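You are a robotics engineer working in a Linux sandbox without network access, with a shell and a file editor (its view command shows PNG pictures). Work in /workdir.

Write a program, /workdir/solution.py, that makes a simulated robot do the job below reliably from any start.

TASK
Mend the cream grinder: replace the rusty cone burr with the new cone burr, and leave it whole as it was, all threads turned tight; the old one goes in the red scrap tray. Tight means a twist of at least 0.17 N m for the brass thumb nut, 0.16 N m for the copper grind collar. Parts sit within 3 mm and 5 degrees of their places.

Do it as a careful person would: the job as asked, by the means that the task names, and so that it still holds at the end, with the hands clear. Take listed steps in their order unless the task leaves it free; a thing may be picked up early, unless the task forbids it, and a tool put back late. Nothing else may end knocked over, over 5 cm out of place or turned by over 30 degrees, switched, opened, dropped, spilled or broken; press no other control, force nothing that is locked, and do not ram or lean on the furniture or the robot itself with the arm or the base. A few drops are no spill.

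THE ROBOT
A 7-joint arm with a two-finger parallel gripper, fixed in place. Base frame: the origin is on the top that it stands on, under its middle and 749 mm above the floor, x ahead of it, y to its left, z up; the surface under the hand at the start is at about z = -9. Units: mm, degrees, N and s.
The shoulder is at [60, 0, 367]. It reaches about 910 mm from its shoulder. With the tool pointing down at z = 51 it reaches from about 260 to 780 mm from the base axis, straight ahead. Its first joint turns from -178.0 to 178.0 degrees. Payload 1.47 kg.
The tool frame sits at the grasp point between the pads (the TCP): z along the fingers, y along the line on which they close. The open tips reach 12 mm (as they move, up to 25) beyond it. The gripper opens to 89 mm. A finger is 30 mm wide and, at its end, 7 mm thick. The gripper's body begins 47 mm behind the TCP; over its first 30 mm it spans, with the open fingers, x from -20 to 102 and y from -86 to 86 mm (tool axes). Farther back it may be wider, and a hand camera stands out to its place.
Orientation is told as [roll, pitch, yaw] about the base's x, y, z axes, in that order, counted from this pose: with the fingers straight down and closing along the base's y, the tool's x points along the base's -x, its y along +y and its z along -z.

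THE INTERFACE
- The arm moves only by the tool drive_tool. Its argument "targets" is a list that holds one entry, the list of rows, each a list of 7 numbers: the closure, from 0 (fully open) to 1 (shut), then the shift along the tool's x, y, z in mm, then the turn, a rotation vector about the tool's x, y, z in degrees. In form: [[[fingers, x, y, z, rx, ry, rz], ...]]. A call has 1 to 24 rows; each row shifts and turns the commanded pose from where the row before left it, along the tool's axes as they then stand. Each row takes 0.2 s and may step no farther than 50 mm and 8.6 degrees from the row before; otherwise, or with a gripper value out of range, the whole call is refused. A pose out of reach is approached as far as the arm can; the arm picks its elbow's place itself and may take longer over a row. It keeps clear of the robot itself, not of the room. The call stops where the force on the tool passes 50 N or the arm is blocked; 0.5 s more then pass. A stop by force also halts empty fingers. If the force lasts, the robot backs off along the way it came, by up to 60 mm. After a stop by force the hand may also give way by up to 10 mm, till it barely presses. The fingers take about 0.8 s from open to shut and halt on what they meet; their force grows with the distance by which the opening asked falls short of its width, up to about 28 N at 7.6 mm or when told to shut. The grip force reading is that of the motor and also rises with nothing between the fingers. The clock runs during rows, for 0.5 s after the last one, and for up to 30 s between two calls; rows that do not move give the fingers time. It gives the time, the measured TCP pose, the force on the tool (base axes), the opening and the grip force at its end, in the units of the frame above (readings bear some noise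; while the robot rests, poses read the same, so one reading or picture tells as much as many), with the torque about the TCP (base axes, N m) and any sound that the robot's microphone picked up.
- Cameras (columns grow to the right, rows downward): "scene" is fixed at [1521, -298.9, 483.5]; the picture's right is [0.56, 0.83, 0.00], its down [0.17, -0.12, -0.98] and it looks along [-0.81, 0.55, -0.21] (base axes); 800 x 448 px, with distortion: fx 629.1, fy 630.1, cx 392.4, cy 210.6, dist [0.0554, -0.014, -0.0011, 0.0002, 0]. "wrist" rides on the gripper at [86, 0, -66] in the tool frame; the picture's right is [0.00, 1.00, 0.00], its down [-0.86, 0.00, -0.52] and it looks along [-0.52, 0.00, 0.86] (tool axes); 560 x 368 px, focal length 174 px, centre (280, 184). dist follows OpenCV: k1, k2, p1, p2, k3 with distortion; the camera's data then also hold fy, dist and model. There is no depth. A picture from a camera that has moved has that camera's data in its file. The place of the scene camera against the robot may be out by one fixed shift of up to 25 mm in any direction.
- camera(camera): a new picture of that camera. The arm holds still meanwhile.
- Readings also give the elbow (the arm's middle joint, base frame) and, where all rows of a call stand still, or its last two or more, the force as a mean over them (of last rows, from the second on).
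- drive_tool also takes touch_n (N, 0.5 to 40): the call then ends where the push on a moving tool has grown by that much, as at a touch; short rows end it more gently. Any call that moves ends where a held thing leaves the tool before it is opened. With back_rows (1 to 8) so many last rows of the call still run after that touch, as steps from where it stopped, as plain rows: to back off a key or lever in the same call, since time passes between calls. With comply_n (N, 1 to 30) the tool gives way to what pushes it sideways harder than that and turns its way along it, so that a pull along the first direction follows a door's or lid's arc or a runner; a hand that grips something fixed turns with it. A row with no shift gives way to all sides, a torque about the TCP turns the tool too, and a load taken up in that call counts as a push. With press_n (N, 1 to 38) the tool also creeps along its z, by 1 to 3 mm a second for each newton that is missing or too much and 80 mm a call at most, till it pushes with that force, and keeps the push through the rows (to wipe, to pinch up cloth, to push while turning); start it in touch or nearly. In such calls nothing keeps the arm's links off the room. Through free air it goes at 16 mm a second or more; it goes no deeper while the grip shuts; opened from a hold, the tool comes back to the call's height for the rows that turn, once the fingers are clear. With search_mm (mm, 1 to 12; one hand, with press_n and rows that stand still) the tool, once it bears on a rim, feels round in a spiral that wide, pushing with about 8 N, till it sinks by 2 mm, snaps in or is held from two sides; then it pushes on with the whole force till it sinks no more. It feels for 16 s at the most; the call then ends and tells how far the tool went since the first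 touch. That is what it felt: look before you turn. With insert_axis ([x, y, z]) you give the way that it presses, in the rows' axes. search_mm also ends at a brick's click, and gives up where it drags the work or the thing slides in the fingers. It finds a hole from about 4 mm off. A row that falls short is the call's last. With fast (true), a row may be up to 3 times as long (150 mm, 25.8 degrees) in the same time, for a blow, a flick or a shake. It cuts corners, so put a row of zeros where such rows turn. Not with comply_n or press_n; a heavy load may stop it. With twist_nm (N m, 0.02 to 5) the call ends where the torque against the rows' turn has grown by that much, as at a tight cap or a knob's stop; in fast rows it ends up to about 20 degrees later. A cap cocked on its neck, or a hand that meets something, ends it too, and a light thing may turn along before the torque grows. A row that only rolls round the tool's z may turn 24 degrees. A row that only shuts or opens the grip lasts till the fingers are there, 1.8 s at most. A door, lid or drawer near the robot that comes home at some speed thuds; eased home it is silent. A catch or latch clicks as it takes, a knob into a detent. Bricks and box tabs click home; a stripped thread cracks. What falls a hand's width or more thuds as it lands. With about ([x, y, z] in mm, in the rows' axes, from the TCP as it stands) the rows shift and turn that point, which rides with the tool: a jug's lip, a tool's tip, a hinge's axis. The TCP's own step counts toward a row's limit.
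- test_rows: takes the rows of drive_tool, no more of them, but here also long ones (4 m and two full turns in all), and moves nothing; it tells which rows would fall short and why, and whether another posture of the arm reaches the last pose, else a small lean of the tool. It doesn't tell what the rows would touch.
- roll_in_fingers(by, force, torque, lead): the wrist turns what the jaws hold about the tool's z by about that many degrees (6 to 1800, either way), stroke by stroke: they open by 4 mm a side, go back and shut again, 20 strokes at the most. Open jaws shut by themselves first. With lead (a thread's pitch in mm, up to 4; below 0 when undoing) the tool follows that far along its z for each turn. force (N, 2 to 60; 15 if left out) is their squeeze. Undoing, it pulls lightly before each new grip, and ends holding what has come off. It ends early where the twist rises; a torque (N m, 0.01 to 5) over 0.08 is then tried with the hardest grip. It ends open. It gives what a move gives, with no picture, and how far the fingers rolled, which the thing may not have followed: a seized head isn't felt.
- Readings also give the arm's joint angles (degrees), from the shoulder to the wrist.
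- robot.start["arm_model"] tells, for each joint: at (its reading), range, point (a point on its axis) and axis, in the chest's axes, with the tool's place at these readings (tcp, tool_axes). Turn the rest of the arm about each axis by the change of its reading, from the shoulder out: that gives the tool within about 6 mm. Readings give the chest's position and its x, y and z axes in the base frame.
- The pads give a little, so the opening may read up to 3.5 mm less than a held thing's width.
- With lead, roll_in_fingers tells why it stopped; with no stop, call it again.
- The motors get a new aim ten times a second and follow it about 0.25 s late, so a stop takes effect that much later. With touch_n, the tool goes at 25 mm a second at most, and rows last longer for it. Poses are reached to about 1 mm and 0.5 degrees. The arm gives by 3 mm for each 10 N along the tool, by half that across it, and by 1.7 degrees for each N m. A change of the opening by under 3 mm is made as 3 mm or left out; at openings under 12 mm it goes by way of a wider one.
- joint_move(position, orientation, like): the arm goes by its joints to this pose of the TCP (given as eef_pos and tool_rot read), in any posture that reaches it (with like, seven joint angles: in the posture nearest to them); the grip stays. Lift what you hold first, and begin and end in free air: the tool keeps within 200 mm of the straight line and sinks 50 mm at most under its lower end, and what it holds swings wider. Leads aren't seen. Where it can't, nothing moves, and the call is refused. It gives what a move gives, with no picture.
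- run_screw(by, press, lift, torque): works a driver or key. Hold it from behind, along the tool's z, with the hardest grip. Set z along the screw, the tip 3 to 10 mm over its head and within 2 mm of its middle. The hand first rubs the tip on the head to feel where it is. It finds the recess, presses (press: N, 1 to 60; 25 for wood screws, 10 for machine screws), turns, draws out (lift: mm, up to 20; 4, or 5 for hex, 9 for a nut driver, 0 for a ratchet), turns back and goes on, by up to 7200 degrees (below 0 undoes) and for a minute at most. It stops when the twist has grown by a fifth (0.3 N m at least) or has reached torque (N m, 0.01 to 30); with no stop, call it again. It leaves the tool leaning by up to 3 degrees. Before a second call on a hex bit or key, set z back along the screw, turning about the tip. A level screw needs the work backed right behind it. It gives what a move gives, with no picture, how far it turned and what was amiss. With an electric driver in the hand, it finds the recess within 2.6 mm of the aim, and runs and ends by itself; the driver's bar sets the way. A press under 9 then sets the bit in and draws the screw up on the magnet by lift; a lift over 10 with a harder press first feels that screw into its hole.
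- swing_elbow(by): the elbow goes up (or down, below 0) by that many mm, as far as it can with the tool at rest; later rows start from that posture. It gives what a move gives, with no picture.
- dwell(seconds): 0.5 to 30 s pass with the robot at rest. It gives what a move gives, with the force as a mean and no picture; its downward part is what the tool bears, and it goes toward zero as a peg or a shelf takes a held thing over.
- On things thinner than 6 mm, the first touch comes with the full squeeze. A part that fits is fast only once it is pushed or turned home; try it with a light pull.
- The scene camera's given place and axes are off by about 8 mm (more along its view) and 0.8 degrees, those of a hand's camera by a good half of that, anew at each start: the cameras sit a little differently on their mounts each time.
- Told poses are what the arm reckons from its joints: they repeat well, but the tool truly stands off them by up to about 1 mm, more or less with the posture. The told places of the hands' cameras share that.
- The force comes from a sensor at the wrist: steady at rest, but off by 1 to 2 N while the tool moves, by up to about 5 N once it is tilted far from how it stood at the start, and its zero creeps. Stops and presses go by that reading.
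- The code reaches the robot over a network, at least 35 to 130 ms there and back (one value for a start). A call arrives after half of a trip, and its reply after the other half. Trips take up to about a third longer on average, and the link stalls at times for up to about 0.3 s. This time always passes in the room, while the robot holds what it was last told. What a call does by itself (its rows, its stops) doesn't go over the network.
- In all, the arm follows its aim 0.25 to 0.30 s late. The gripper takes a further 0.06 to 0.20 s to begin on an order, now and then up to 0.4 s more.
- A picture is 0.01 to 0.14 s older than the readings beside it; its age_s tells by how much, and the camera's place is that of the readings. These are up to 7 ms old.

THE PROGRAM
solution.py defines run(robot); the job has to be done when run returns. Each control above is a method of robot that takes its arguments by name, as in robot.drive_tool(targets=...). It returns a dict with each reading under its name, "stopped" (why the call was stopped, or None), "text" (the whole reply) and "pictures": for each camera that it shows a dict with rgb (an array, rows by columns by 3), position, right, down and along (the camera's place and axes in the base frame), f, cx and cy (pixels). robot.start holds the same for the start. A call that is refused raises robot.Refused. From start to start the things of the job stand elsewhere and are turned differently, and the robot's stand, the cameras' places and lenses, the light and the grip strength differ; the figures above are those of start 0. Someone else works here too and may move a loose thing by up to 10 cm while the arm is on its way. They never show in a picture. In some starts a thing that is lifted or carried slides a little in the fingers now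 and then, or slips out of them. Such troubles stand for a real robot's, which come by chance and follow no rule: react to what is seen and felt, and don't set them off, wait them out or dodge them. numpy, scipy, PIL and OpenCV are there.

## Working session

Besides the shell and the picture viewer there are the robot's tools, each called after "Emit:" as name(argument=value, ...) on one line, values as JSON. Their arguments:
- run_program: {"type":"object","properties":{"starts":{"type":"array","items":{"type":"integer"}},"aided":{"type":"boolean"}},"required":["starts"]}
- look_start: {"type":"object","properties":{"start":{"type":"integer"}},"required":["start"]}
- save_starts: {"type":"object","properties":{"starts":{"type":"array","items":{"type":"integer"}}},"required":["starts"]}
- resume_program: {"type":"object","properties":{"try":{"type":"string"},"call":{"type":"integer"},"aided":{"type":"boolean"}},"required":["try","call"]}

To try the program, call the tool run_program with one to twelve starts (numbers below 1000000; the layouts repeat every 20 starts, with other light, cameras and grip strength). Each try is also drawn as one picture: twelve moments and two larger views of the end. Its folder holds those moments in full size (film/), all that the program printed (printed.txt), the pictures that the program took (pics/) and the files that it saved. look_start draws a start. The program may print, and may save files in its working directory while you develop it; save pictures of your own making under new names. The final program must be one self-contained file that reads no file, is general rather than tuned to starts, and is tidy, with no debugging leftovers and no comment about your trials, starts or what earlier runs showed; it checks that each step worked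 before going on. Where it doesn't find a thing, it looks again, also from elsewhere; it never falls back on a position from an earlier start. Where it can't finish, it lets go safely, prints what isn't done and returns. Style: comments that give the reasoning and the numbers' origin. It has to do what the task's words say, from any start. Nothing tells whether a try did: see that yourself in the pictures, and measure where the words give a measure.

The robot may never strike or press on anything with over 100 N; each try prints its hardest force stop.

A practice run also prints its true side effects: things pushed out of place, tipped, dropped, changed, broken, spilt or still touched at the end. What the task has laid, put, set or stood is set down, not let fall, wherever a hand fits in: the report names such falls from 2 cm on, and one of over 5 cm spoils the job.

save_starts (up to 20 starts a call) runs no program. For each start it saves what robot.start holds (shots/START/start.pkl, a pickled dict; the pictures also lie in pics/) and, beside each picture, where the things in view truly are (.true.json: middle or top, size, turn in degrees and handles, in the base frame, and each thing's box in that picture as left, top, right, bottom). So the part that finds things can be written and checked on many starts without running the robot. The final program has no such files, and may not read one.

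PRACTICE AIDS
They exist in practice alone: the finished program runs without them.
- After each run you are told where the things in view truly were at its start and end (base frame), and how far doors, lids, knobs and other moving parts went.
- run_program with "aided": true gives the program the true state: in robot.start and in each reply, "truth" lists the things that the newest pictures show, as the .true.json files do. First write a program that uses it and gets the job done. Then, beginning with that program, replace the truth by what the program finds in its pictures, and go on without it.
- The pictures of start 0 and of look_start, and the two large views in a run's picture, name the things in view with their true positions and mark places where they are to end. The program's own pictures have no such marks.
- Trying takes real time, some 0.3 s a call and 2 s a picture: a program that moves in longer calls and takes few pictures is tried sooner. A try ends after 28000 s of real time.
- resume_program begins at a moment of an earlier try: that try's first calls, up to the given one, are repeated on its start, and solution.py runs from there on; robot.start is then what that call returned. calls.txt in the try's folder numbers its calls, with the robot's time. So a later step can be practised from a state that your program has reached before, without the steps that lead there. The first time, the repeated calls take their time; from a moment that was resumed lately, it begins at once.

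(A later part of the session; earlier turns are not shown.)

```bash
cd /workdir; cat dev/src/50_handle.py
```

```text
# ---------------------------------------------------------------- picking up and setting down

SIDES = (0, 30, -30, 60, -60, 90, -90, 120, -120)  # headings to try, counted from straight outward


class Handler(Lookout):
    """Takes parts from above, sets them down, and stands up those that lie."""

    def lower(self, goal, careful, force=3.0):
        """Go straight down to `goal`, the last `careful` mm slowly. False if something is met first.

        Friction leaves the arm a little beside its aim, and by much the same amount all the
        way down, so the miss at the end of the first stretch is made good in the second.
        """
        arm = self.arm
        if arm.aim[2] > goal[2] + careful + 1:
            if not arm.move(goal + careful * UP, pace=5, touch_n=force + 1):
                return False
        return arm.move(goal + at_height(arm.aim - arm.p, 0), pace=1.6, touch_n=force)

    def shut_on(self, part, pose, width=None):
        """Grip a part that stands at `pose`, and make sure that it is what the fingers met."""
        arm, width = self.arm, width or part.width
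        in_hand = pose.seen_from(arm.p, arm.axes)
        arm.fingers(0)
        if not width - part.give <= arm.opening <= width + 4:
            self.let_go(min(width + 25, FULL_OPENING))
            raise Trouble(f"the fingers missed the {part.name}")
        # The pads centre the part between them and line it up with their faces.
        self.held, self.in_hand = part, Pose(in_hand.foot * [1, 0, 1], unit(in_hand.axis * [1, 0, 1]))

    def let_go(self, opening, rise=45.0):
        self.held = None
        self.arm.fingers(opening)
        self.arm.move(self.arm.aim + rise * UP, pace=20, rest=1)
        self.arm.settle()

    def lift_clear(self):
        """Draw the held part straight up until it is clear of what stood under and in it."""
        arm, part = self.arm, self.held
        self.bench.forget(part)
        planner, pose = self.planner(), self.held_pose()
        depth = -planner.headroom(planner.roomy, np.vstack([part.shape.surface(pose), pose.foot]))
        arm.move(arm.aim + (np.clip(depth, 0, 45) + 25) * UP, pace=10)
        self.check_hold()
        arm.settle()

    def grip_point(self, part, pose):
        """Where the TCP is when the fingers hold an upright part from above."""
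        return pose.foot + (part.tips + tip_reach(part.width - part.give / 2)) * UP

    def hover(self, part, pose, top, headings):
        """Go above a part with the fingers ready for it. False if it cannot be taken from above."""
        opening = min(part.width + 24, FULL_OPENING)
        grip = self.grip_point(part, pose)
        if part not in self.bench.fitted:
            planner = self.planner(without=part)
            hull = hand_points(opening) - [0, 0, 1]  # a millimetre's doubt about the part's height
            headings = [heading for heading in headings if planner.allows(grip, hand(heading), hull)]
        above = at_height(grip, top + tip_reach(opening) + 12)
        return self.travel([(above, hand(heading)) for heading in headings], opening, margin=4)

    def tab_bearing(self, view, pose):
        """The direction of the ring burr's red tabs, or None if neither shows."""
        angles = np.arange(0, 360, 0.5)
        outward = compass(angles) @ rot(swing(UP, pose.axis)).T
        points = pose.at(TAB_TOP) + np.array([23, 24, 25])[:, None, None] * outward
        red = (RED.fits(view.colours(points), self.bench.grey) * view.sees(points)).mean(0)
        red *= outward @ unit(at_height(view.eye - pose.foot, 0)) > -0.2  # the ring hides its far side
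        # A tab spans about 14 degrees; anything red that is wider is in the background.
        merit = 2 * ndimage.uniform_filter1d(red, 28, mode="wrap") - 2 * ndimage.uniform_filter1d(red, 56, mode="wrap")
        if merit.max() < 0.3:
            return None
        offsets = wrap(angles - angles[merit.argmax()])
        return angles[merit.argmax()] + np.average(offsets, weights=red * (abs(offsets) < 14))

    def take_loose(self, part):
        """Take an upright part from above and on its axis. False if it is not there."""
        bench, tabs = self.bench, None
        for _ in range(6):
            pose = bench.loose[part]
            headings = [azimuth(pose.foot) + side for side in SIDES]
            if tabs is not None:
                headings = [headings[0] + wrap(tabs - headings[0], 180) + side for side in (0, 30, -30)]
            if not self.hover(part, pose, pose.foot[2] + part.shape.height, headings):
                self.shift(part)
                return False
            view = self.look()
            seen, score = self.fit_upright(part.shape, pose, [view], 14)
            if score < PART_SCORE:
                break
            bench.loose[part] = seen = Pose.upright(at_height(seen.foot, pose.foot[2]))
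            if part is RING:  # its tabs have to stay clear of the pads and in the camera's view
                tabs = self.tab_bearing(view, seen)
                heading = heading_and_lean(self.arm.axes)[0]
                if tabs is None or abs(wrap(tabs - heading, 180)) > 35:
                    tabs = heading + 90 if tabs is None else tabs
                    continue
            if level_distance(seen.foot, self.arm.p) < 5:
                self.grip(part, seen)
                return True
        bench.lose(part, pose.foot)
        return False

    def grip(self, part, pose):
        """From right above an upright part, go down and grip it."""
        if not self.lower(self.grip_point(part, pose), 5, force=5):
            self.let_go(min(part.width + 30, FULL_OPENING))
            raise Trouble(f"the fingers met something on the way to the {part.name}")
        self.shut_on(part, pose)

    def placings(self, part, in_hand, spot, tilt=0.0, leeway=20.0):
        """Tool poses that set a held part on a spot at about this tilt, best first, as (p, axes)."""
        surface, found = part.shape.surface(in_hand), []
        for nod in range(-60, 61, 5):
            miss = abs(angle_between(hand(0) @ rot(EY * nod) @ in_hand.axis, UP) - tilt)
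            for side in range(-135, 136, 15) if miss <= leeway + 1 else ():
                axes = hand(azimuth(spot) + side) @ rot(EY * nod)
                p = at_height(spot - axes @ in_hand.at(part.shape.height / 2), spot[2] - (surface @ axes[2]).min())
                found.append((abs(nod) + 1.3 * miss + 0.05 * abs(side), p, axes))
        return [placing[1:] for placing in sorted(found, key=lambda placing: placing[0])]

    def set_down(self, p, axes):
        """Lower the held part until it stands, about where the TCP is at `p`, and let go."""
        arm, part = self.arm, self.held
        if not self.travel([(p + rise * UP, axes) for rise in (28, 45)], margin=0):
            raise OutOfReach(f"there is no clear way to set the {part.name} down")
        in_the_air = self.lower(p - 12 * UP, 17)
        self.check_hold()
        if in_the_air:
            raise Trouble(f"there is nothing to bear the {part.name}")
        pose = self.in_hand.carried_by(at_height(arm.p, p[2]), arm.axes)
        self.bench.loose[part] = pose if pose.tilt > 3 else Pose.upright(pose.foot)
        self.let_go(min(max(arm.opening, part.width) + 34, FULL_OPENING), 35)

    def park(self):
        """Stand the held part on bare table near the grinder."""
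        part, bench = self.held, self.bench
        for spot in bench.free_spots(part.shape.radius + 42, 115, bench.axis):
            placings = self.placings(part, self.in_hand, spot, leeway=180)
            p, axes = min(placings, key=lambda placing: angle_between(placing[1][:, 0], compass(azimuth(spot))))
            if not self.travel([(p + 40 * UP - back * axes[:, 0], axes) for back in (50, 25)]):
                continue
            view = self.look()
            view.mask(part.shape.surface(self.held_pose()))
            patch = spot + (part.shape.radius + 10) * lattice(*[np.linspace(-1, 1, 13)] * 2, [0])
            # Something may have been put there since the table was mapped.
            if TABLE_GREY.fits(view.colours(patch[view.sees(patch)]), bench.grey).mean() > 0.8:
                return self.set_down(p, axes)
        raise OutOfReach(f"there is no room to put the {part.name}")

    def grasps(self, part, pose):
        """Ways to pinch a part across its axis however it lies, best first, as (p, axes, width)."""
        level, found = unit(np.cross(UP, pose.axis + 1e-3 * EX)), []
        for around in range(0, 360, 15):
            across = rot(pose.axis * around) @ level
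            if abs(across[2]) > 0.4:
                continue
            along_axis = np.column_stack([np.cross(pose.axis, across), across, -pose.axis])
            for cost, slant, in_hand, width in part.holds:
                axes = along_axis @ rot(-EY * slant)
                leaning = angle_between(axes[:, 2], -UP)
                if leaning < 61 and abs(wrap(bearing(axes[:, 0]) - azimuth(pose.foot))) < 150:
                    # What the hand cannot make good by leaning when it puts the part down is left as tilt.
                    cost += leaning + 60 * abs(across[2]) + 1.2 * max(abs(slant) - 50, 0)
                    found.append((cost, pose.foot - axes @ in_hand.foot, axes, width))
        return [grasp[1:] for grasp in sorted(found, key=lambda grasp: grasp[0])]

    def shifts(self, part, pose, planner, spots, laid=False):
        """Pairs of a grasp and a placing that stand the part on one of the spots, or lay it there."""
        tilt, leeway = (min(part.lying[0], 100), 15) if laid else (0, part.steady)
        for p, axes, width in self.grasps(part, pose):
            in_hand = pose.seen_from(p, axes)
            if abs(angle_between(in_hand.axis, -UP) - tilt) > leeway + 60:
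                continue
            hull = np.vstack([hand_points(width + 18), hand_points(width + 8)])
            if planner.allows(p - 1.5 * UP, axes, hull) and planner.reaches(p + 70 * UP, axes):
                placings = (placing for spot in spots for placing in self.placings(part, in_hand, spot, tilt, leeway)
                            if planner.allows(*placing, hull, 2.5))
                for placing in islice(placings, 0, 12 if laid else 1, 2):
                    # It is only worth laying a part down so that it can be stood up from there.
                    if not laid or next(self.shifts(part, in_hand.carried_by(*placing), planner, spots), None):
                        yield p, axes, width, placing
                        break

    def plan_shift(self, part):
        pose, planner = self.bench.loose[part], self.planner(without=part)
        spots = [spot for elbow_room in (190, 150, 115)
                 for spot in self.bench.free_spots(part.shape.radius + 45, elbow_room, pose.foot, part)[:1]]
        for laid in (False, True):
            yield from islice(self.shifts(part, pose, planner, spots, laid), 10)

    def shift(self, part):
        """Bring a part out onto open table, standing it up as far as one grip allows."""
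        pose = self.bench.loose[part]
        for p, axes, width, placing in self.plan_shift(part):
            rises = 2 * part.shape.radius + np.array([5, 25])
            if not self.travel([(p + rise * UP, axes) for rise in rises], width + 18, margin=0):
                continue
            if not self.lower(p, 6) and self.arm.p[2] > p[2] + 3:
                self.let_go(width + 25)
                raise Trouble(f"the fingers met something on the way to the {part.name}")
            self.shut_on(part, pose, width)
            self.lift_clear()
            self.set_down(*placing)
            self.examine(part, self.bench.loose[part].at(part.shape.height / 2))
            return
        raise OutOfReach(f"the {part.name} cannot be reached")

    def is_handy(self, part):
        """Whether a loose part stands upright where the hand can take it from above."""
        pose, planner = self.bench.loose[part], self.planner(without=part)
        grip, hull = self.grip_point(part, pose) + UP, hand_points(min(part.width + 24, FULL_OPENING))
        return (pose.tilt < 7 and abs(level_distance(grip, SHOULDER) - 455) < 205
                and any(planner.allows(grip, hand(azimuth(grip) + side), hull) for side in SIDES))

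    def make_handy(self, part):
        """Find a part if it is lost, and bring it to where and how it can be taken from above."""
        for _ in range(6):
            if part in self.bench.lost:
                self.find(part)
            if part in self.bench.fitted or self.is_handy(part):
                return
            self.shift(part)
        raise Trouble(f"the {part.name} will not stand up")
```

```bash
cd /workdir; cat dev/src/60_job.py; cat dev/trace.py
```

```text
# ---------------------------------------------------------------- the repair

WIND = 140.0  # how far the hand rolls to either side in a screwing stroke


class Mender(Handler):
    """Takes the grinder apart, swaps the burr and puts it together again."""

    def __init__(self, robot):
        super().__init__(robot)
        self.slots = 0.0  # the direction of the neck's two slots, against the grinder's yaw
        self.idle_twist = 0.0  # what the torque sensor reads with the fingers open

    def slot_heading(self):
        outward = azimuth(self.bench.axis)
        return outward + wrap(self.bench.yaw + self.slots - outward, 180)

    def heading_for(self, part, turning):
        """The hand's heading at the grinder: wound up for a thread, along the slots for the ring."""
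        return self.slot_heading() if part is RING else azimuth(self.bench.axis) + turning * WIND * bool(part.pitch)

    def over_grinder(self, part):
        """Go above the topmost part, wherever the grinder now is."""
        bench = self.bench
        for _ in range(3):
            if not self.hover(part, bench.seat(part), bench.stack_top() + part.thread, [self.heading_for(part, -1)]):
                raise OutOfReach("the grinder cannot be reached")
            view = self.look()
            if self.sight_grinder(view):
                return view
            self.follow_grinder()
        raise Trouble("the grinder is not as it was left")

    def regrip(self, part, wound, rise):
        """Let go of a threaded part that stands `rise` over its seat, roll the hand back and grip again."""
        arm, pose = self.arm, Pose.upright(self.bench.seat(part).at(rise))
        goal = self.grip_point(part, pose)
        self.held = None
        arm.fingers(part.width + 12)
        arm.roll(wound - arm.wound, arm.aim[2] - goal[2])
        if level_distance(goal, arm.aim) > 0.9 or angle_between(arm.aim_axes[:, 2], -UP) > 0.7:
            arm.move(goal, hand(azimuth(goal) - wound))
        self.idle_twist = arm.twist
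        self.shut_on(part, pose)

    def comes_away(self):
        """A light pull, which tells a part that is loose from one that its thread holds."""
        free = self.arm.move(self.arm.aim + 6 * UP, pace=1, touch_n=4)
        self.check_hold()
        return free

    def unscrew(self, part):
        arm, rise = self.arm, 0.0
        for _ in range(14):
            wound = arm.wound
            arm.roll(-WIND - wound, part.pitch * (-WIND - wound) / 360)
            rise = min(rise + part.pitch * (wound - arm.wound) / 360, part.thread)
            if self.comes_away():
                return
            self.regrip(part, WIND, rise)
        self.let_go(part.width + 24)
        raise Trouble(f"the {part.name} does not come off")

    def take_fitted(self, part):
        bench = self.bench
        view = self.over_grinder(part)
        tabs = self.tab_bearing(view, bench.seat(part)) if part is RING else None
        if tabs is not None:
            self.slots = wrap(tabs - bench.yaw, 180)
        self.grip(part, bench.seat(part))
        if part.pitch:
            self.unscrew(part)
        return True

    def take(self, part):
        """End with the part in the fingers, held from above and clear of everything."""
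        for _ in range(5):
            if self.held is part:
                return
            self.make_handy(part)
            if self.take_fitted(part) if part in self.bench.fitted else self.take_loose(part):
                self.lift_clear()
        raise Trouble(f"the {part.name} cannot be got hold of")

    def take_off(self, part):
        if part in self.bench.lost:
            self.make_handy(part)
        if part not in self.bench.loose or level_distance(self.bench.loose[part].foot, self.bench.axis) < 110:
            self.take(part)
            self.park()

    def in_tray(self, part):
        origin, yaw = self.bench.panels["tray"]
        if part not in self.bench.loose:
            return False
        middle = (self.bench.loose[part].at(part.shape.height / 2) - origin) @ rot(UP * yaw)
        return bool((abs(middle[:2]) < np.array(TRAY_SIZE) / 2 - 10).all())

    def sight_tray(self):
        """See where the tray is now, first from short of its last place and then from further off."""
        bench = self.bench
        origin = bench.panels["tray"][0]
        view = self.look_at(origin - 70 * compass(azimuth(origin)), 170, 0)
        if not (view and bench.find_panel("tray", [view])):
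            del bench.panels["tray"]
            bench.views = []
            bench.take_in(self.look_round(origin, 300))
            self.find_panels()

    def scrap(self, part):
        """Stand the old burr in the middle of the tray."""
        bench = self.bench
        self.take(part)
        self.sight_tray()
        planner, hull = self.planner(), hand_points(part.width + 34)
        for p, axes in self.placings(part, self.in_hand, bench.panels["tray"][0] + TRAY_FLOOR * UP, leeway=part.steady):
            if planner.allows(p, axes, hull) and planner.allows(p + 45 * UP, axes, hull):
                self.set_down(p, axes)
                self.examine(part, bench.loose[part].at(part.shape.height / 2))
                if not self.in_tray(part):
                    raise Trouble(f"the {part.name} is not in the tray")
                return
        raise OutOfReach("the scrap tray cannot be reached")

    def sight_held(self, view):
        """Measure how the part sits in the fingers now; it may have slid along them."""
        arm, part, pose = self.arm, self.held, self.held_pose()
        across, closing, along = arm.axes.T
        if part is BELLOWS:
            view = view.squashed(pose.foot, closing, (arm.opening + 1) / part.width)
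        shifts = lattice(np.arange(-3, 3.1, 0.6), np.arange(-8, 22, 0.7)) @ [across, along]
        pose = Pose(pose.foot + shifts[part.shape.agreement(pose, [view], shifts, blur=0.7).argmax()], pose.axis)
        pose = part.shape.refine(pose, [view], [across, 0.4 * closing, 2 * along], [closing], reaches=(2, 1.5, 1.25))
        score = part.shape.agreement(pose, [view])[0]
        if score > PART_SCORE:
            self.in_hand = pose.seen_from(arm.p, arm.axes)
        return score

    def offer(self, part):
        """Bring the held part over its seat. The TCP's place when the part is home."""
        arm, bench = self.arm, self.bench
        for _ in range(3):
            heading = self.heading_for(part, 1)
            axes = hand(heading)
            above = at_height(bench.axis, bench.stack_top() + 25 + self.in_hand.foot[2])
            # Short of the axis, one picture shows both the seat and the part in the fingers.
            if not self.travel([(above - (part.shape.radius + 25) * axes[:, 0], axes)], margin=0):
                raise OutOfReach("the grinder cannot be reached")
            view = self.look()
            self.sight_held(view)
            tabs = self.tab_bearing(view, self.held_pose()) if part is RING else None
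            if not self.sight_grinder(view):
                self.follow_grinder()
                continue
            if tabs is not None:
                axes = hand(heading + wrap(self.slot_heading() - tabs, 180))
            home = bench.seat(part).foot - axes @ self.in_hand.foot
            arm.move(at_height(home, max(arm.aim[2], bench.stack_top() + 20 + self.in_hand.foot[2])), axes, pace=20)
            self.check_hold()
            return home
        raise Trouble("the grinder is not as it was left")

    def coax(self, part, attempt):
        """Help a part that has stopped short: by a light push, and after that by feeling round."""
        arm, still = self.arm, [np.zeros(6)] * 3
        if attempt:
            arm.drive(still, press_n=7, search_mm=3)
        elif part is RING:  # rocking lets its tabs find the slots
            arm.drive(still + [np.r_[np.zeros(5), turn] for turn in [1.0] * 4 + [-1.0] * 8 + [1.0] * 4], press_n=4)
        else:
            arm.drive(still, press_n=5)
        self.lower(arm.aim - 45 * UP, 45)
        self.check_hold()

    def insert(self, part):
        """Lower the held part onto its seat, or onto the start of its thread."""
        bench = self.bench
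        home = self.offer(part)
        rest = bench.seat(part).foot[2] + part.thread
        self.lower(home - 9 * UP, bench.stack_top() - bench.seat(part).foot[2] + 14)
        self.check_hold()
        for attempt in range(3):
            if attempt or abs(self.held_pose().foot[2] - rest) > 1.3:
                self.sight_held(self.look())
            if self.held_pose().foot[2] - rest < 1.8:
                return
            if attempt < 2:
                self.coax(part, attempt)
        self.lift_clear()
        raise Trouble(f"the {part.name} does not go into its place")

    def run_down(self, part):
        """Turn a part down its thread until the twist begins to rise."""
        arm, turned, caught = self.arm, 0.0, False
        for _ in range(14):
            if not caught:
                arm.move(arm.aim - 1.2 * UP)  # about 3 N, so that the thread takes
            wound = arm.wound
            arm.roll(WIND - wound, part.pitch * (WIND - wound) / 360, pace=12, twist_nm=0.08)
            turned += arm.wound - wound
            rise = max(part.thread - part.pitch * turned / 360, 0)
            if "torque" in (arm.stopped or ""):
                return rise
            caught = caught or not self.comes_away()
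            if not caught:
                turned, rise = 0.0, part.thread
                self.lower(arm.aim - 12 * UP, 12)
            self.regrip(part, -WIND, rise)
        return None

    def tighten(self, part):
        """Turn by small steps, reading the twist at rest, to half as much again as is asked.

        A stop by twist is no use here: the hand springs back after it and would undo the thread.
        """
        arm, best = self.arm, 0.0
        for _ in range(3):
            self.regrip(part, -30, 0)
            for _ in range(24):
                arm.roll(3, part.pitch * 3 / 360, rest=1)
                twist = arm.twist - self.idle_twist
                # A weak grip slides round before the full twist, and then its best has to do.
                if twist > 1.5 * part.tight or best > 1.2 * part.tight and twist > best - 0.015 and twist <= best:
                    return True
                best = max(best, twist)
        return False

    def sits_right(self, part, views):
        """Whether the pictures show the part level and down on its seat."""
        bench = self.bench
        bench.forget(part)
        seat, below = bench.seat(part), [bench.stack()]
        shifts = np.arange(-2, 12, 0.7)[:, None] * UP
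        pose = Pose.upright(seat.foot + shifts[part.shape.agreement(seat, views, shifts, 0.7, below).argmax()])
        pose = part.shape.refine(pose, views, [0.5 * EX, 0.5 * EY, 2 * UP], [EX, EY], below)
        score = part.shape.agreement(pose, views, around=below)[0]
        bench.fitted.append(part)
        self.last_seat = (score, pose.foot - seat.foot, pose.tilt)
        return score > PART_SCORE and np.linalg.norm(pose.foot - seat.foot) < 2.5 and pose.tilt < 4

    def fit(self, part):
        arm, bench = self.arm, self.bench
        self.take(part)
        self.insert(part)
        bench.fitted.append(part)
        left = self.run_down(part) if part.pitch else 0
        # A thread that binds with half of it still to go is crossed, and must not be forced.
        fast = not part.pitch or left is not None and left < part.thread / 2 and self.tighten(part)
        self.let_go(min(part.width + 24, FULL_OPENING), bench.stack_top() + 40 - arm.p[2])
        if not fast:
            raise Trouble(f"the {part.name} does not screw down")
        view = self.look()
        self.sight_grinder(view)
        top = at_height(bench.axis, bench.stack_top())
        if not (self.sits_right(part, [view]) or self.sits_right(part, self.look_round(top, 50))):
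            bench.lose(part, top)
            raise Trouble(f"the {part.name} does not sit right")

    def persist(self, step, *part):
        """Do a step, and when it goes wrong, go at it again from how things then are."""
        for tries_left in reversed(range(4)):
            try:
                return step(*part)
            except Trouble as trouble:
                if not tries_left:
                    raise
                print(f"Trying again: {trouble}.")
                if part and part[0] in self.bench.loose and not self.held:
                    self.bench.lose(part[0], self.bench.loose[part[0]].foot)

    def mend(self):
        self.persist(self.survey)
        # The new burr is made sure of before anything is taken apart.
        self.bench.lose(NEW, self.bench.panels.get("card", [self.bench.axis])[0])
        self.persist(self.make_handy, NEW)
        for part in reversed(COVERING):
            self.persist(self.take_off, part)
        self.persist(self.scrap, RUSTY)
        for part in (NEW, *COVERING):
            self.persist(self.fit, part)


def run(robot):
    mender = Mender(robot)
    try:
        mender.mend()
        print("Done.")
    except (Trouble, robot.Refused) as trouble:
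        print(f"Not done: {trouble}.")


# ======== development harness (not part of the final program) ========
import pickle as _pk, time as _time, inspect as _insp, functools as _ft, traceback as _tb
_L = open('log.txt', 'w'); _S = dict(depth=0, n=0, calls=0, truth={}, job=None)
def _f(x):
    if isinstance(x, Part): return x.name.split()[-1] if x not in (NEW, RUSTY, RING) else x.name.split()[0]
    if isinstance(x, Pose): return f'P({_f(x.foot)} t{x.tilt:.1f}@{bearing(x.axis):.0f})'
    if isinstance(x, View): return f"V{x.picture.get('n', 0)}"
    if isinstance(x, Shape): return 'S'
    if isinstance(x, np.ndarray):
        if x.shape == (3, 3): h, l = heading_and_lean(x); return f'H({h:.1f} l{l[0]:.1f},{l[1]:.1f})'
        return '[' + ' '.join(f'{v:.1f}' for v in x) + ']' if x.ndim == 1 and len(x) < 9 else f'A{x.shape}'
    if isinstance(x, (float, np.floating)): return f'{x:.2f}'
    if isinstance(x, (list, tuple)): return '(' + ', '.join(_f(v) for v in x[:4]) + (f' ..{len(x)}' if len(x) > 4 else '') + ')'
    if callable(x): return getattr(x, '__name__', 'fn')
    return str(x)
def log(*a): print(' ' * _S['depth'] + ' '.join(_f(x) for x in a), file=_L, flush=True)
def _wrap(cls, name, quiet):
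    fn = getattr(cls, name)
    @_ft.wraps(fn)
    def w(self, *a, **k):
        if isinstance(self, Lookout): _S['job'] = self
        if not quiet: log('>' + name, *a)
        _S['depth'] += 1; t = _time.process_time()
        try: r = fn(self, *a, **k)
        except Exception as e:
            _S['depth'] -= 1
            if not getattr(e, 'logged', 0): log('!!' + name, repr(e)); e.logged = 1
            raise
        _S['depth'] -= 1; t = _time.process_time() - t
        if name in ('sight_held', 'shut_on'): log('=' + name, self.in_hand, r)
        elif name == 'sight_grinder': log('=' + name, r, self.bench.axis, self.bench.yaw)
        elif name == 'sits_right': log('=sits_right', r, *self.last_seat)
        elif name == 'survey': log('=survey', self.mount, self.bench.axis, self.bench.yaw, *[(k, *v) for k, v in self.bench.panels.items()])
        elif quiet: log('=' + name, *a[:quiet - 1], '->', r, f'{t:.0f}s' if t > 2 else '')
        return r
    setattr(cls, name, w)
for _c in (Lookout, Handler, Mender):
    for _n, _v in list(vars(_c).items()):
        if _insp.isfunction(_v) and _n not in ('__init__', 'look', 'hull', 'planner', 'check_hold', 'travel', 'grip_point', 'placings', 'grasps', 'slot_heading', 'heading_for', 'held_pose', 'shifts', 'plan_shift', 'is_handy', 'take_fitted', 'look_at', 'look_round', 'persist', 'mend', 'hover', 'take', 'lower', 'let_go', 'lift_clear'):
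            _wrap(_c, _n, {'fit_upright': 1, 'resting_places': 2, 'spot_lid': 1, 'tab_bearing': 1, 'plan_shift': 1, 'sight_held': 1, 'sight_grinder': 1, 'shut_on': 1, 'comes_away': 1, 'sits_right': 2, 'in_tray': 1}.get(_n, 0))
_wrap(Bench, 'find_panel', 2)
class _Proxy:
    def __init__(s, r): s.r = r; s.start = r.start; s.Refused = r.Refused; s.note(r.start); _pk.dump(r.start, open('start.pkl', 'wb'))
    def note(s, o):
        for t in o.get('truth', []):
            if 'centre' in t: _S['truth'][t['name']] = t
    def __getattr__(s, name):
        def call(**k):
            o = getattr(s.r, name)(**k); s.note(o); _S['calls'] += 1; j = _S['job']
            if name == 'camera':
                P = o['pictures'][k['camera']]; _S['n'] += 1; P['n'] = _S['n']
                tag = [f.function for f in _insp.stack()[1:] if f.function not in ('w', 'look', 'call', 'look_at', 'look_round', '<listcomp>', '<genexpr>')][0]
                b = j.bench
                _pk.dump(dict(P, p=j.arm.p, R=j.arm.axes, opening=j.arm.opening, truth=dict(_S['truth']), mount=j.mount, held=j.held and j.held.name, in_hand=j.held and (j.in_hand.foot, j.in_hand.axis),
                              bench=b and dict(axis=b.axis, yaw=b.yaw, grey=b.grey, fitted=[x.name for x in b.fitted], loose={x.name: (v.foot, v.axis) for x, v in b.loose.items()}, panels=dict(b.panels))), open(f"p{_S['n']:03d}_{tag}.pkl", 'wb'))
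                log(f"#{_S['calls']} pic {_S['n']} {tag}")
            elif 'eef_pos' in o:
                R = Rotation.from_euler('xyz', o['tool_rot'], degrees=True).as_matrix() @ FINGERS_DOWN; rows = np.array(k.get('targets', [[[0] * 7]])[0], float)
                st = (o['stopped'] or '').replace('stopped in ', '').split(';')[0].replace('the force on the tool changed by as much as was asked', 'touch').replace('the torque grew by the amount asked', 'twist')
                extra = [l for l in o['text'].split('\n') if any(w in l for w in ('sound', 'hear', 'click', 'crack', 'thud', 'first touch', 'short'))]
                t = j and j.held and _S['truth'].get(j.held.name)
                log(f"#{_S['calls']} t{o['clock']:.0f} {len(rows)}r d{_f(rows[:, 1:4].sum(0))} rz{rows[:, 6].sum():.0f}", *[f'{a}={_f(v)}' for a, v in k.items() if a not in ('targets', 'like', 'position', 'orientation')], '|', np.array(o['eef_pos']), R,
                    'F', np.array(o.get('mean force', o['ft_force'])), f"T{o['torque'][2]:.2f} o{o['opening']:.1f}", st, *extra, f"true{t['centre']} tilt{t['tilt']}" if t else '', f"yaw{t['yaw']:.0f}" if t and j.held.pitch else '', 'q' + str([int(v) for v in o['joint angles']]) if abs(o['joint angles'][2]) > 40 or 'short' in st else '')
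            return o
        return call
_run = run
def run(robot):
    try: _run(_Proxy(robot))
    except Exception: log(_tb.format_exc()); raise
```

```bash
cd /workdir; cat dev/src/20_vision.py
```

```text
# ---------------------------------------------------------------- pictures and round shapes

def sample(image, pixels, method=cv2.INTER_LINEAR):
    """The image's values at any array of (column, row) places; zero outside it."""
    flat = pixels.reshape(-1, 2).astype(np.float32)
    padded = np.resize(flat, (len(flat) // 1024 + 1, 1024, 2))
    values = cv2.remap(image, padded, None, method).reshape(-1, *image.shape[2:])
    return values[:len(flat)].reshape(pixels.shape[:-1] + image.shape[2:])


class View:
    """A picture together with the place of its camera."""

    def __init__(self, picture, mount=np.zeros(6), arm=None):
        self.picture = picture
        self.rgb = np.asarray(picture["rgb"], np.float32)
        self.remount(mount)
        self.open = np.zeros(self.rgb.shape[:2], np.float32)  # 1 where the hand hides nothing
        self.open[2:-2, 2:-2] = 1
        if arm is not None:
            self.mask_hand(arm)
        smooth = cv2.GaussianBlur(self.rgb, (0, 0), 0.6)
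        self.dx = cv2.Scharr(smooth, cv2.CV_32F, 1, 0) / 32
        self.dy = cv2.Scharr(smooth, cv2.CV_32F, 0, 1) / 32
        xx, yy, xy = (self.dx ** 2).sum(-1), (self.dy ** 2).sum(-1), (self.dx * self.dy).sum(-1)
        # Most of a picture is plain, so a low quantile of the slopes is its grain.
        self.grain = float(np.sqrt(np.quantile(xx + yy, 0.3))) + 0.4
        # Edge directions as doubled angles, of length 1 wherever the edge is clear.
        # Contrast is left out on purpose: on shiny parts it changes with every view.
        # Only the crest of a slope counts, which leaves out soft shadows.
        slope = np.sqrt(xx + yy)
        crest = np.clip((slope / (cv2.GaussianBlur(slope, (0, 0), 2) + 0.01) - 0.95) / 0.35, 0, 1)
        self.directions = np.dstack([xx - yy, 2 * xy]) * (crest / (xx + yy + (3 * self.grain) ** 2))[..., None]

    def remount(self, mount):
        """Correct the told place by a shift and a turn in the camera's own axes."""
        told = np.column_stack([self.picture[key] for key in ("right", "down", "along")])
        self.eye = np.asarray(self.picture["position"], float) + told @ mount[:3]
        self.axes = told @ rot(mount[3:])

    def squashed(self, centre, direction, ratio):
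        """The same picture, with a camera that shows round things squeezed to this ratio."""
        squeeze = np.eye(3) + (ratio - 1) * np.outer(direction, direction)
        view = copy.copy(self)
        view.eye, view.axes = centre + np.linalg.solve(squeeze, self.eye - centre), squeeze @ self.axes
        return view

    def mask(self, points):
        """Leave out of account what lies behind the hull of these points."""
        cv2.fillConvexPoly(self.open, cv2.convexHull(np.rint(self.project(points)).astype(np.int32)), 0)

    def mask_hand(self, arm):
        tip, half = tip_reach(arm.opening), arm.opening / 2
        for side in (-1, 1):
            for front, back, inner, outer in ((0, 14, 0, 8), (11, 46, 0, 16), (44, 72, -1, 45)):
                box = lattice([-16, 16], side * (half + np.array([inner, outer])), [tip - front + 1, tip - back])
                self.mask(arm.p + box @ arm.axes.T)
        self.open[-45:] = 0  # the gripper's body

    def project(self, points):
        cam = self.picture
        local = (points - self.eye) @ self.axes
        depth = np.maximum(local[..., 2], 1e-3)
        x, y = np.clip(local[..., 0] / depth, -9, 9), np.clip(local[..., 1] / depth, -9, 9)
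        if "dist" in cam:
            k1, k2, p1, p2, k3 = cam["dist"]
            r = np.minimum(x * x + y * y, 1.0)  # the polynomial folds back far outside the picture
            gain = 1 + k1 * r + k2 * r ** 2 + k3 * r ** 3
            x, y = (x * gain + 2 * p1 * x * y + p2 * (r + 2 * x * x),
                    y * gain + 2 * p2 * x * y + p1 * (r + 2 * y * y))
        return np.stack([cam["cx"] + cam["f"] * x, cam["cy"] + cam.get("fy", cam["f"]) * y], -1) - 0.5

    def sees(self, points):
        return sample(self.open, self.project(points)) > 0.99

    def colours(self, points):
        return sample(self.rgb, self.project(points))

    def busyness(self, radius, near):
        """For each pixel, how full of edges a patch of that radius (mm, at the point `near`) is."""
        size = 0.6 * radius * self.picture["f"] / np.linalg.norm(near - self.eye)
        return cv2.GaussianBlur(np.linalg.norm(self.directions, axis=-1), (0, 0), size)

    def edge_places(self, points, tangents):
        """Pixels of edge points, and the normals of their edges in the picture."""
        pixels = self.project(points)
        along = unit(self.project(points + 0.1 * tangents) - pixels)
        return pixels, along[..., ::-1] * [1, -1]

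    def follows(self, points, tangents):
        """For each edge point, how well the picture's edges run along it (-1 to 1)."""
        pixels, normals = self.edge_places(points, tangents)
        found, nx, ny = sample(self.directions * self.open[..., None], pixels), normals[..., 0], normals[..., 1]
        return found[..., 0] * (nx * nx - ny * ny) + found[..., 1] * 2 * nx * ny

    def nearest_edges(self, pixels, normals, reach):
        """Where an edge of the right direction lies along each normal, and its weight."""
        steps = np.arange(-reach - 1, reach + 1.01, 0.25)
        places = pixels[:, None] + normals[:, None] * steps[:, None]
        dx, dy = sample(self.dx, places, cv2.INTER_CUBIC), sample(self.dy, places, cv2.INTER_CUBIC)
        nx, ny = normals[:, 0, None, None], normals[:, 1, None, None]
        across = np.linalg.norm(dx * nx + dy * ny, axis=-1)
        clear = np.maximum(across - 1.5 * np.linalg.norm(dy * nx - dx * ny, axis=-1), 0)
        peaks = (across == ndimage.maximum_filter1d(across, 5)) & (abs(steps) <= reach)
        merit = peaks * np.sqrt(clear) * np.exp(-(steps / reach) ** 2)
        index = np.arange(len(pixels)), merit.argmax(1)
        crest = np.maximum(across - 0.7 * across[index][:, None], 1e-6)
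        crest *= abs(steps - steps[index[1], None]) <= 1
        offsets = (crest * steps).sum(1) / crest.sum(1)
        strength = (peaks * clear)[index] ** 2
        return pixels + normals * offsets[:, None], strength / (strength + (3 * self.grain) ** 2)


@dataclass
class Pose:
    """Where a round part is: the middle of its foot and the direction of its axis."""
    foot: np.ndarray
    axis: np.ndarray

    @classmethod
    def upright(cls, foot):
        return cls(np.asarray(foot, float), UP)

    @property
    def tilt(self):
        return angle_between(self.axis, UP)

    def at(self, height):
        return self.foot + height * self.axis

    def frame(self):
        side = unit(np.cross(EY if abs(self.axis[1]) < 0.9 else EX, self.axis))
        return np.column_stack([side, np.cross(self.axis, side), self.axis])

    def seen_from(self, p, axes):
        return Pose((self.foot - p) @ axes, self.axis @ axes)

    def carried_by(self, p, axes):
        return Pose(p + axes @ self.foot, axes @ self.axis)


class Shape:
    """A solid of revolution: closed profiles of (radius, height), and the rims that show as edges."""

    CELL = 0.25

    def __init__(self, profiles, rims):
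        self.profiles = [np.array(profile, float) for profile in profiles]
        self.rims = np.array(rims, float)
        self.corners = np.vstack(self.profiles)
        self.radius, self.height = self.corners.max(0)
        self.solid = np.zeros((int(self.height / self.CELL) + 5, int(self.radius / self.CELL) + 3), np.uint8)
        for profile in self.profiles:
            cv2.fillPoly(self.solid, [np.rint(profile / self.CELL + [0, 2]).astype(np.int32)], 1)
        self.solid = cv2.erode(self.solid, np.ones((3, 3), np.uint8))

    def contains(self, points):
        """Which of these points, given in the shape's own frame, lie inside its body."""
        rows = np.rint(points[..., 2] / self.CELL + 2).astype(int).clip(0, self.solid.shape[0] - 1)
        columns = np.rint(np.hypot(points[..., 0], points[..., 1]) / self.CELL).astype(int)
        return self.solid[rows, columns.clip(0, self.solid.shape[1] - 1)] > 0

    def hides(self, points, eye):
        rays = points[:, None] + unit(eye - points)[:, None] * np.arange(0.7, 70, 0.9)[:, None]
        return self.contains(rays).any(1)

    def outline(self, pose, eye, spacing=1.2, around=()):
        """Points and tangents of the edges that show from `eye`, past the (shape, pose) pairs `around`."""
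        frame = pose.frame()
        local_eye = (eye - pose.foot) @ frame
        points, tangents = [], []
        for radius, height in self.rims:
            angles = np.linspace(0, 360, max(int(2 * np.pi * radius / spacing), 16), endpoint=False)
            points.append(radius * compass(angles) + height * UP)
            tangents.append(compass(angles + 90))
        for profile in self.profiles:
            # Profiles run up their outer side, and only that has a silhouette.
            for (r0, h0), (r1, h1) in zip(profile, profile[1:]):
                slope = (r1 - r0) / max(h1 - h0, 1e-6)
                cosine = (r0 + slope * (local_eye[2] - h0)) / max(np.hypot(*local_eye[:2]), 1e-6)
                if h1 - h0 < 3 or abs(cosine) > 0.9:
                    continue
                rises = np.arange(spacing / 2, h1 - h0, spacing)[:, None]
                for side in (-1, 1):
                    out = compass(bearing(local_eye) + side * np.degrees(np.arccos(cosine)))
                    points.append((r0 + slope * rises) * out + (h0 + rises) * UP)
                    tangents.append(np.tile(unit(slope * out + UP), (len(rises), 1)))
        points, tangents = np.vstack(points), np.vstack(tangents)
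        # Points crowd where an edge runs toward the eye, so they are thinned out there.
        lengths = np.linalg.norm(np.cross(tangents, unit(points - local_eye)), axis=1)
        kept = np.diff(np.floor(np.cumsum(lengths)), prepend=-1) > 0
        points, tangents = points[kept], tangents[kept]
        shown = ~self.hides(points, local_eye)
        points, tangents = pose.foot + points @ frame.T, tangents @ frame.T
        for shape, place in around:
            shown &= ~shape.hides((points - place.foot) @ place.frame(), (eye - place.foot) @ place.frame())
        return points[shown], tangents[shown]

    def surface(self, pose):
        """Points on the rims of the whole profile, which span the part's hull."""
        rings = self.corners[:, :1, None] * compass(np.arange(0, 360, 20)) + self.corners[:, 1:, None] * UP
        return pose.foot + rings.reshape(-1, 3) @ pose.frame().T

    def agreement(self, pose, views, shifts=np.zeros((1, 3)), blur=0.0, around=()):
        """How well the pictures' edges follow the outline (0 to 1), for each shift of the pose."""
        total, count = np.zeros(len(shifts)), np.zeros(len(shifts))
        expected = 0
        for view in views:
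            points, tangents = self.outline(pose, view.eye, 1.2 + 1.5 * blur, around)
            nx, ny = view.edge_places(points, tangents)[1].T
            field = cv2.GaussianBlur(view.directions, (0, 0), blur) if blur else view.directions
            field = np.dstack([field * view.open[..., None], view.open])
            found = sample(field, view.project(points + shifts[:, None]))
            total += found[..., 0] @ (nx * nx - ny * ny) + found[..., 1] @ (2 * nx * ny)
            count += found[..., 2].sum(1)
            expected += len(points)
        return total / np.maximum(count, 0.6 * expected + 1)

    def matches(self, pose, view, reach, around=()):
        """Outline points paired with the edges found near them: (points, normals, pixels, weights)."""
        points, tangents = self.outline(pose, view.eye, around=around)
        seen = view.sees(points)
        if not seen.any():
            return points[seen], np.zeros((0, 2)), np.zeros((0, 2)), np.zeros(0)
        pixels, normals = view.edge_places(points[seen], tangents[seen])
        return (points[seen], normals, *view.nearest_edges(pixels, normals, reach))

    def refine(self, pose, views, shifts, turns=(), around=(), reaches=(2.5, 2, 1.5, 1.25)):
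        """Fit the pose to the edges. It may change by about the given shift and turn vectors."""
        shifts, turns = np.reshape(shifts, (-1, 3)), np.reshape(turns, (-1, 3))
        start, middle = pose, pose.at(self.height / 2)

        def motion(amounts):
            turn = rot(amounts[len(shifts):] @ turns)
            return middle + amounts[:len(shifts)] @ shifts - turn @ middle, turn

        amounts = np.zeros(len(shifts) + len(turns))
        for reach in reaches:
            shift, turn = motion(amounts)
            pairs = [self.matches(start.carried_by(shift, turn), view, reach, around) for view in views]
            pairs = [((points - shift) @ turn, *rest) for points, *rest in pairs]

            def errors(trial):
                shift, turn = motion(trial)
                return np.concatenate([trial] + [edge_errors(view, points @ turn.T + shift, *rest, reach)
                                                 for view, (points, *rest) in zip(views, pairs)])

            amounts = least_squares(errors, amounts, max_nfev=12).x
        return start.carried_by(*motion(amounts))


def edge_errors(view, points, normals, pixels, weights, reach):
    """Distances of points from their edges, flattened so that wrong pairs count little."""
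    scale = reach / 3.5
    gaps = ((view.project(points) - pixels) * normals).sum(1) / scale
    return np.sign(gaps) * scale * np.sqrt(weights * np.log1p(gaps ** 2))


def calibrate(shape, pose, height_error, views):
    """How the hand camera sits on its mount, from views of one upright part from all sides.

    Each view on its own puts the part a little elsewhere; the right mount makes them agree.
    """
    found = []
    for view in views:
        across = np.arange(-26, 26.1, 1.3)
        towards = [view.axes[:, 0], view.axes[:, 1], unit(pose.foot - view.eye)]
        shifts = lattice(across, across, np.arange(-20, 21, 4)) @ towards
        shift = shifts[shape.agreement(pose, [view], shifts, blur=1.0).argmax()]
        found.append(Pose.upright(pose.foot + shift))
    guess = np.r_[np.zeros(6), pose.foot]
    spread = np.array([4, 4, 6, 0.5, 0.5, 0.5, 99, 99, height_error])  # mount as the robot's notes give it
    best = guess
    for reaches in ((2.5, 1.5), (1.5,), (1.25,)):
        found = [shape.refine(each, [view], 2 * np.eye(3), reaches=reaches) for view, each in zip(views, found)]
        pairs = [shape.matches(each, view, 1.25) for view, each in zip(views, found)]

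        def errors(trial):
            parts = [3 * (trial - guess) / spread]
            for view, each, (points, *rest) in zip(views, found, pairs):
                view.remount(trial[:6])
                parts.append(edge_errors(view, points - each.foot + trial[6:], *rest, 6))
            return np.concatenate(parts)

        best = least_squares(errors, best).x
        for view in views:
            view.remount(best[:6])
        found = [Pose.upright(best[6:])] * len(views)
    return best[:6], found[0]
```

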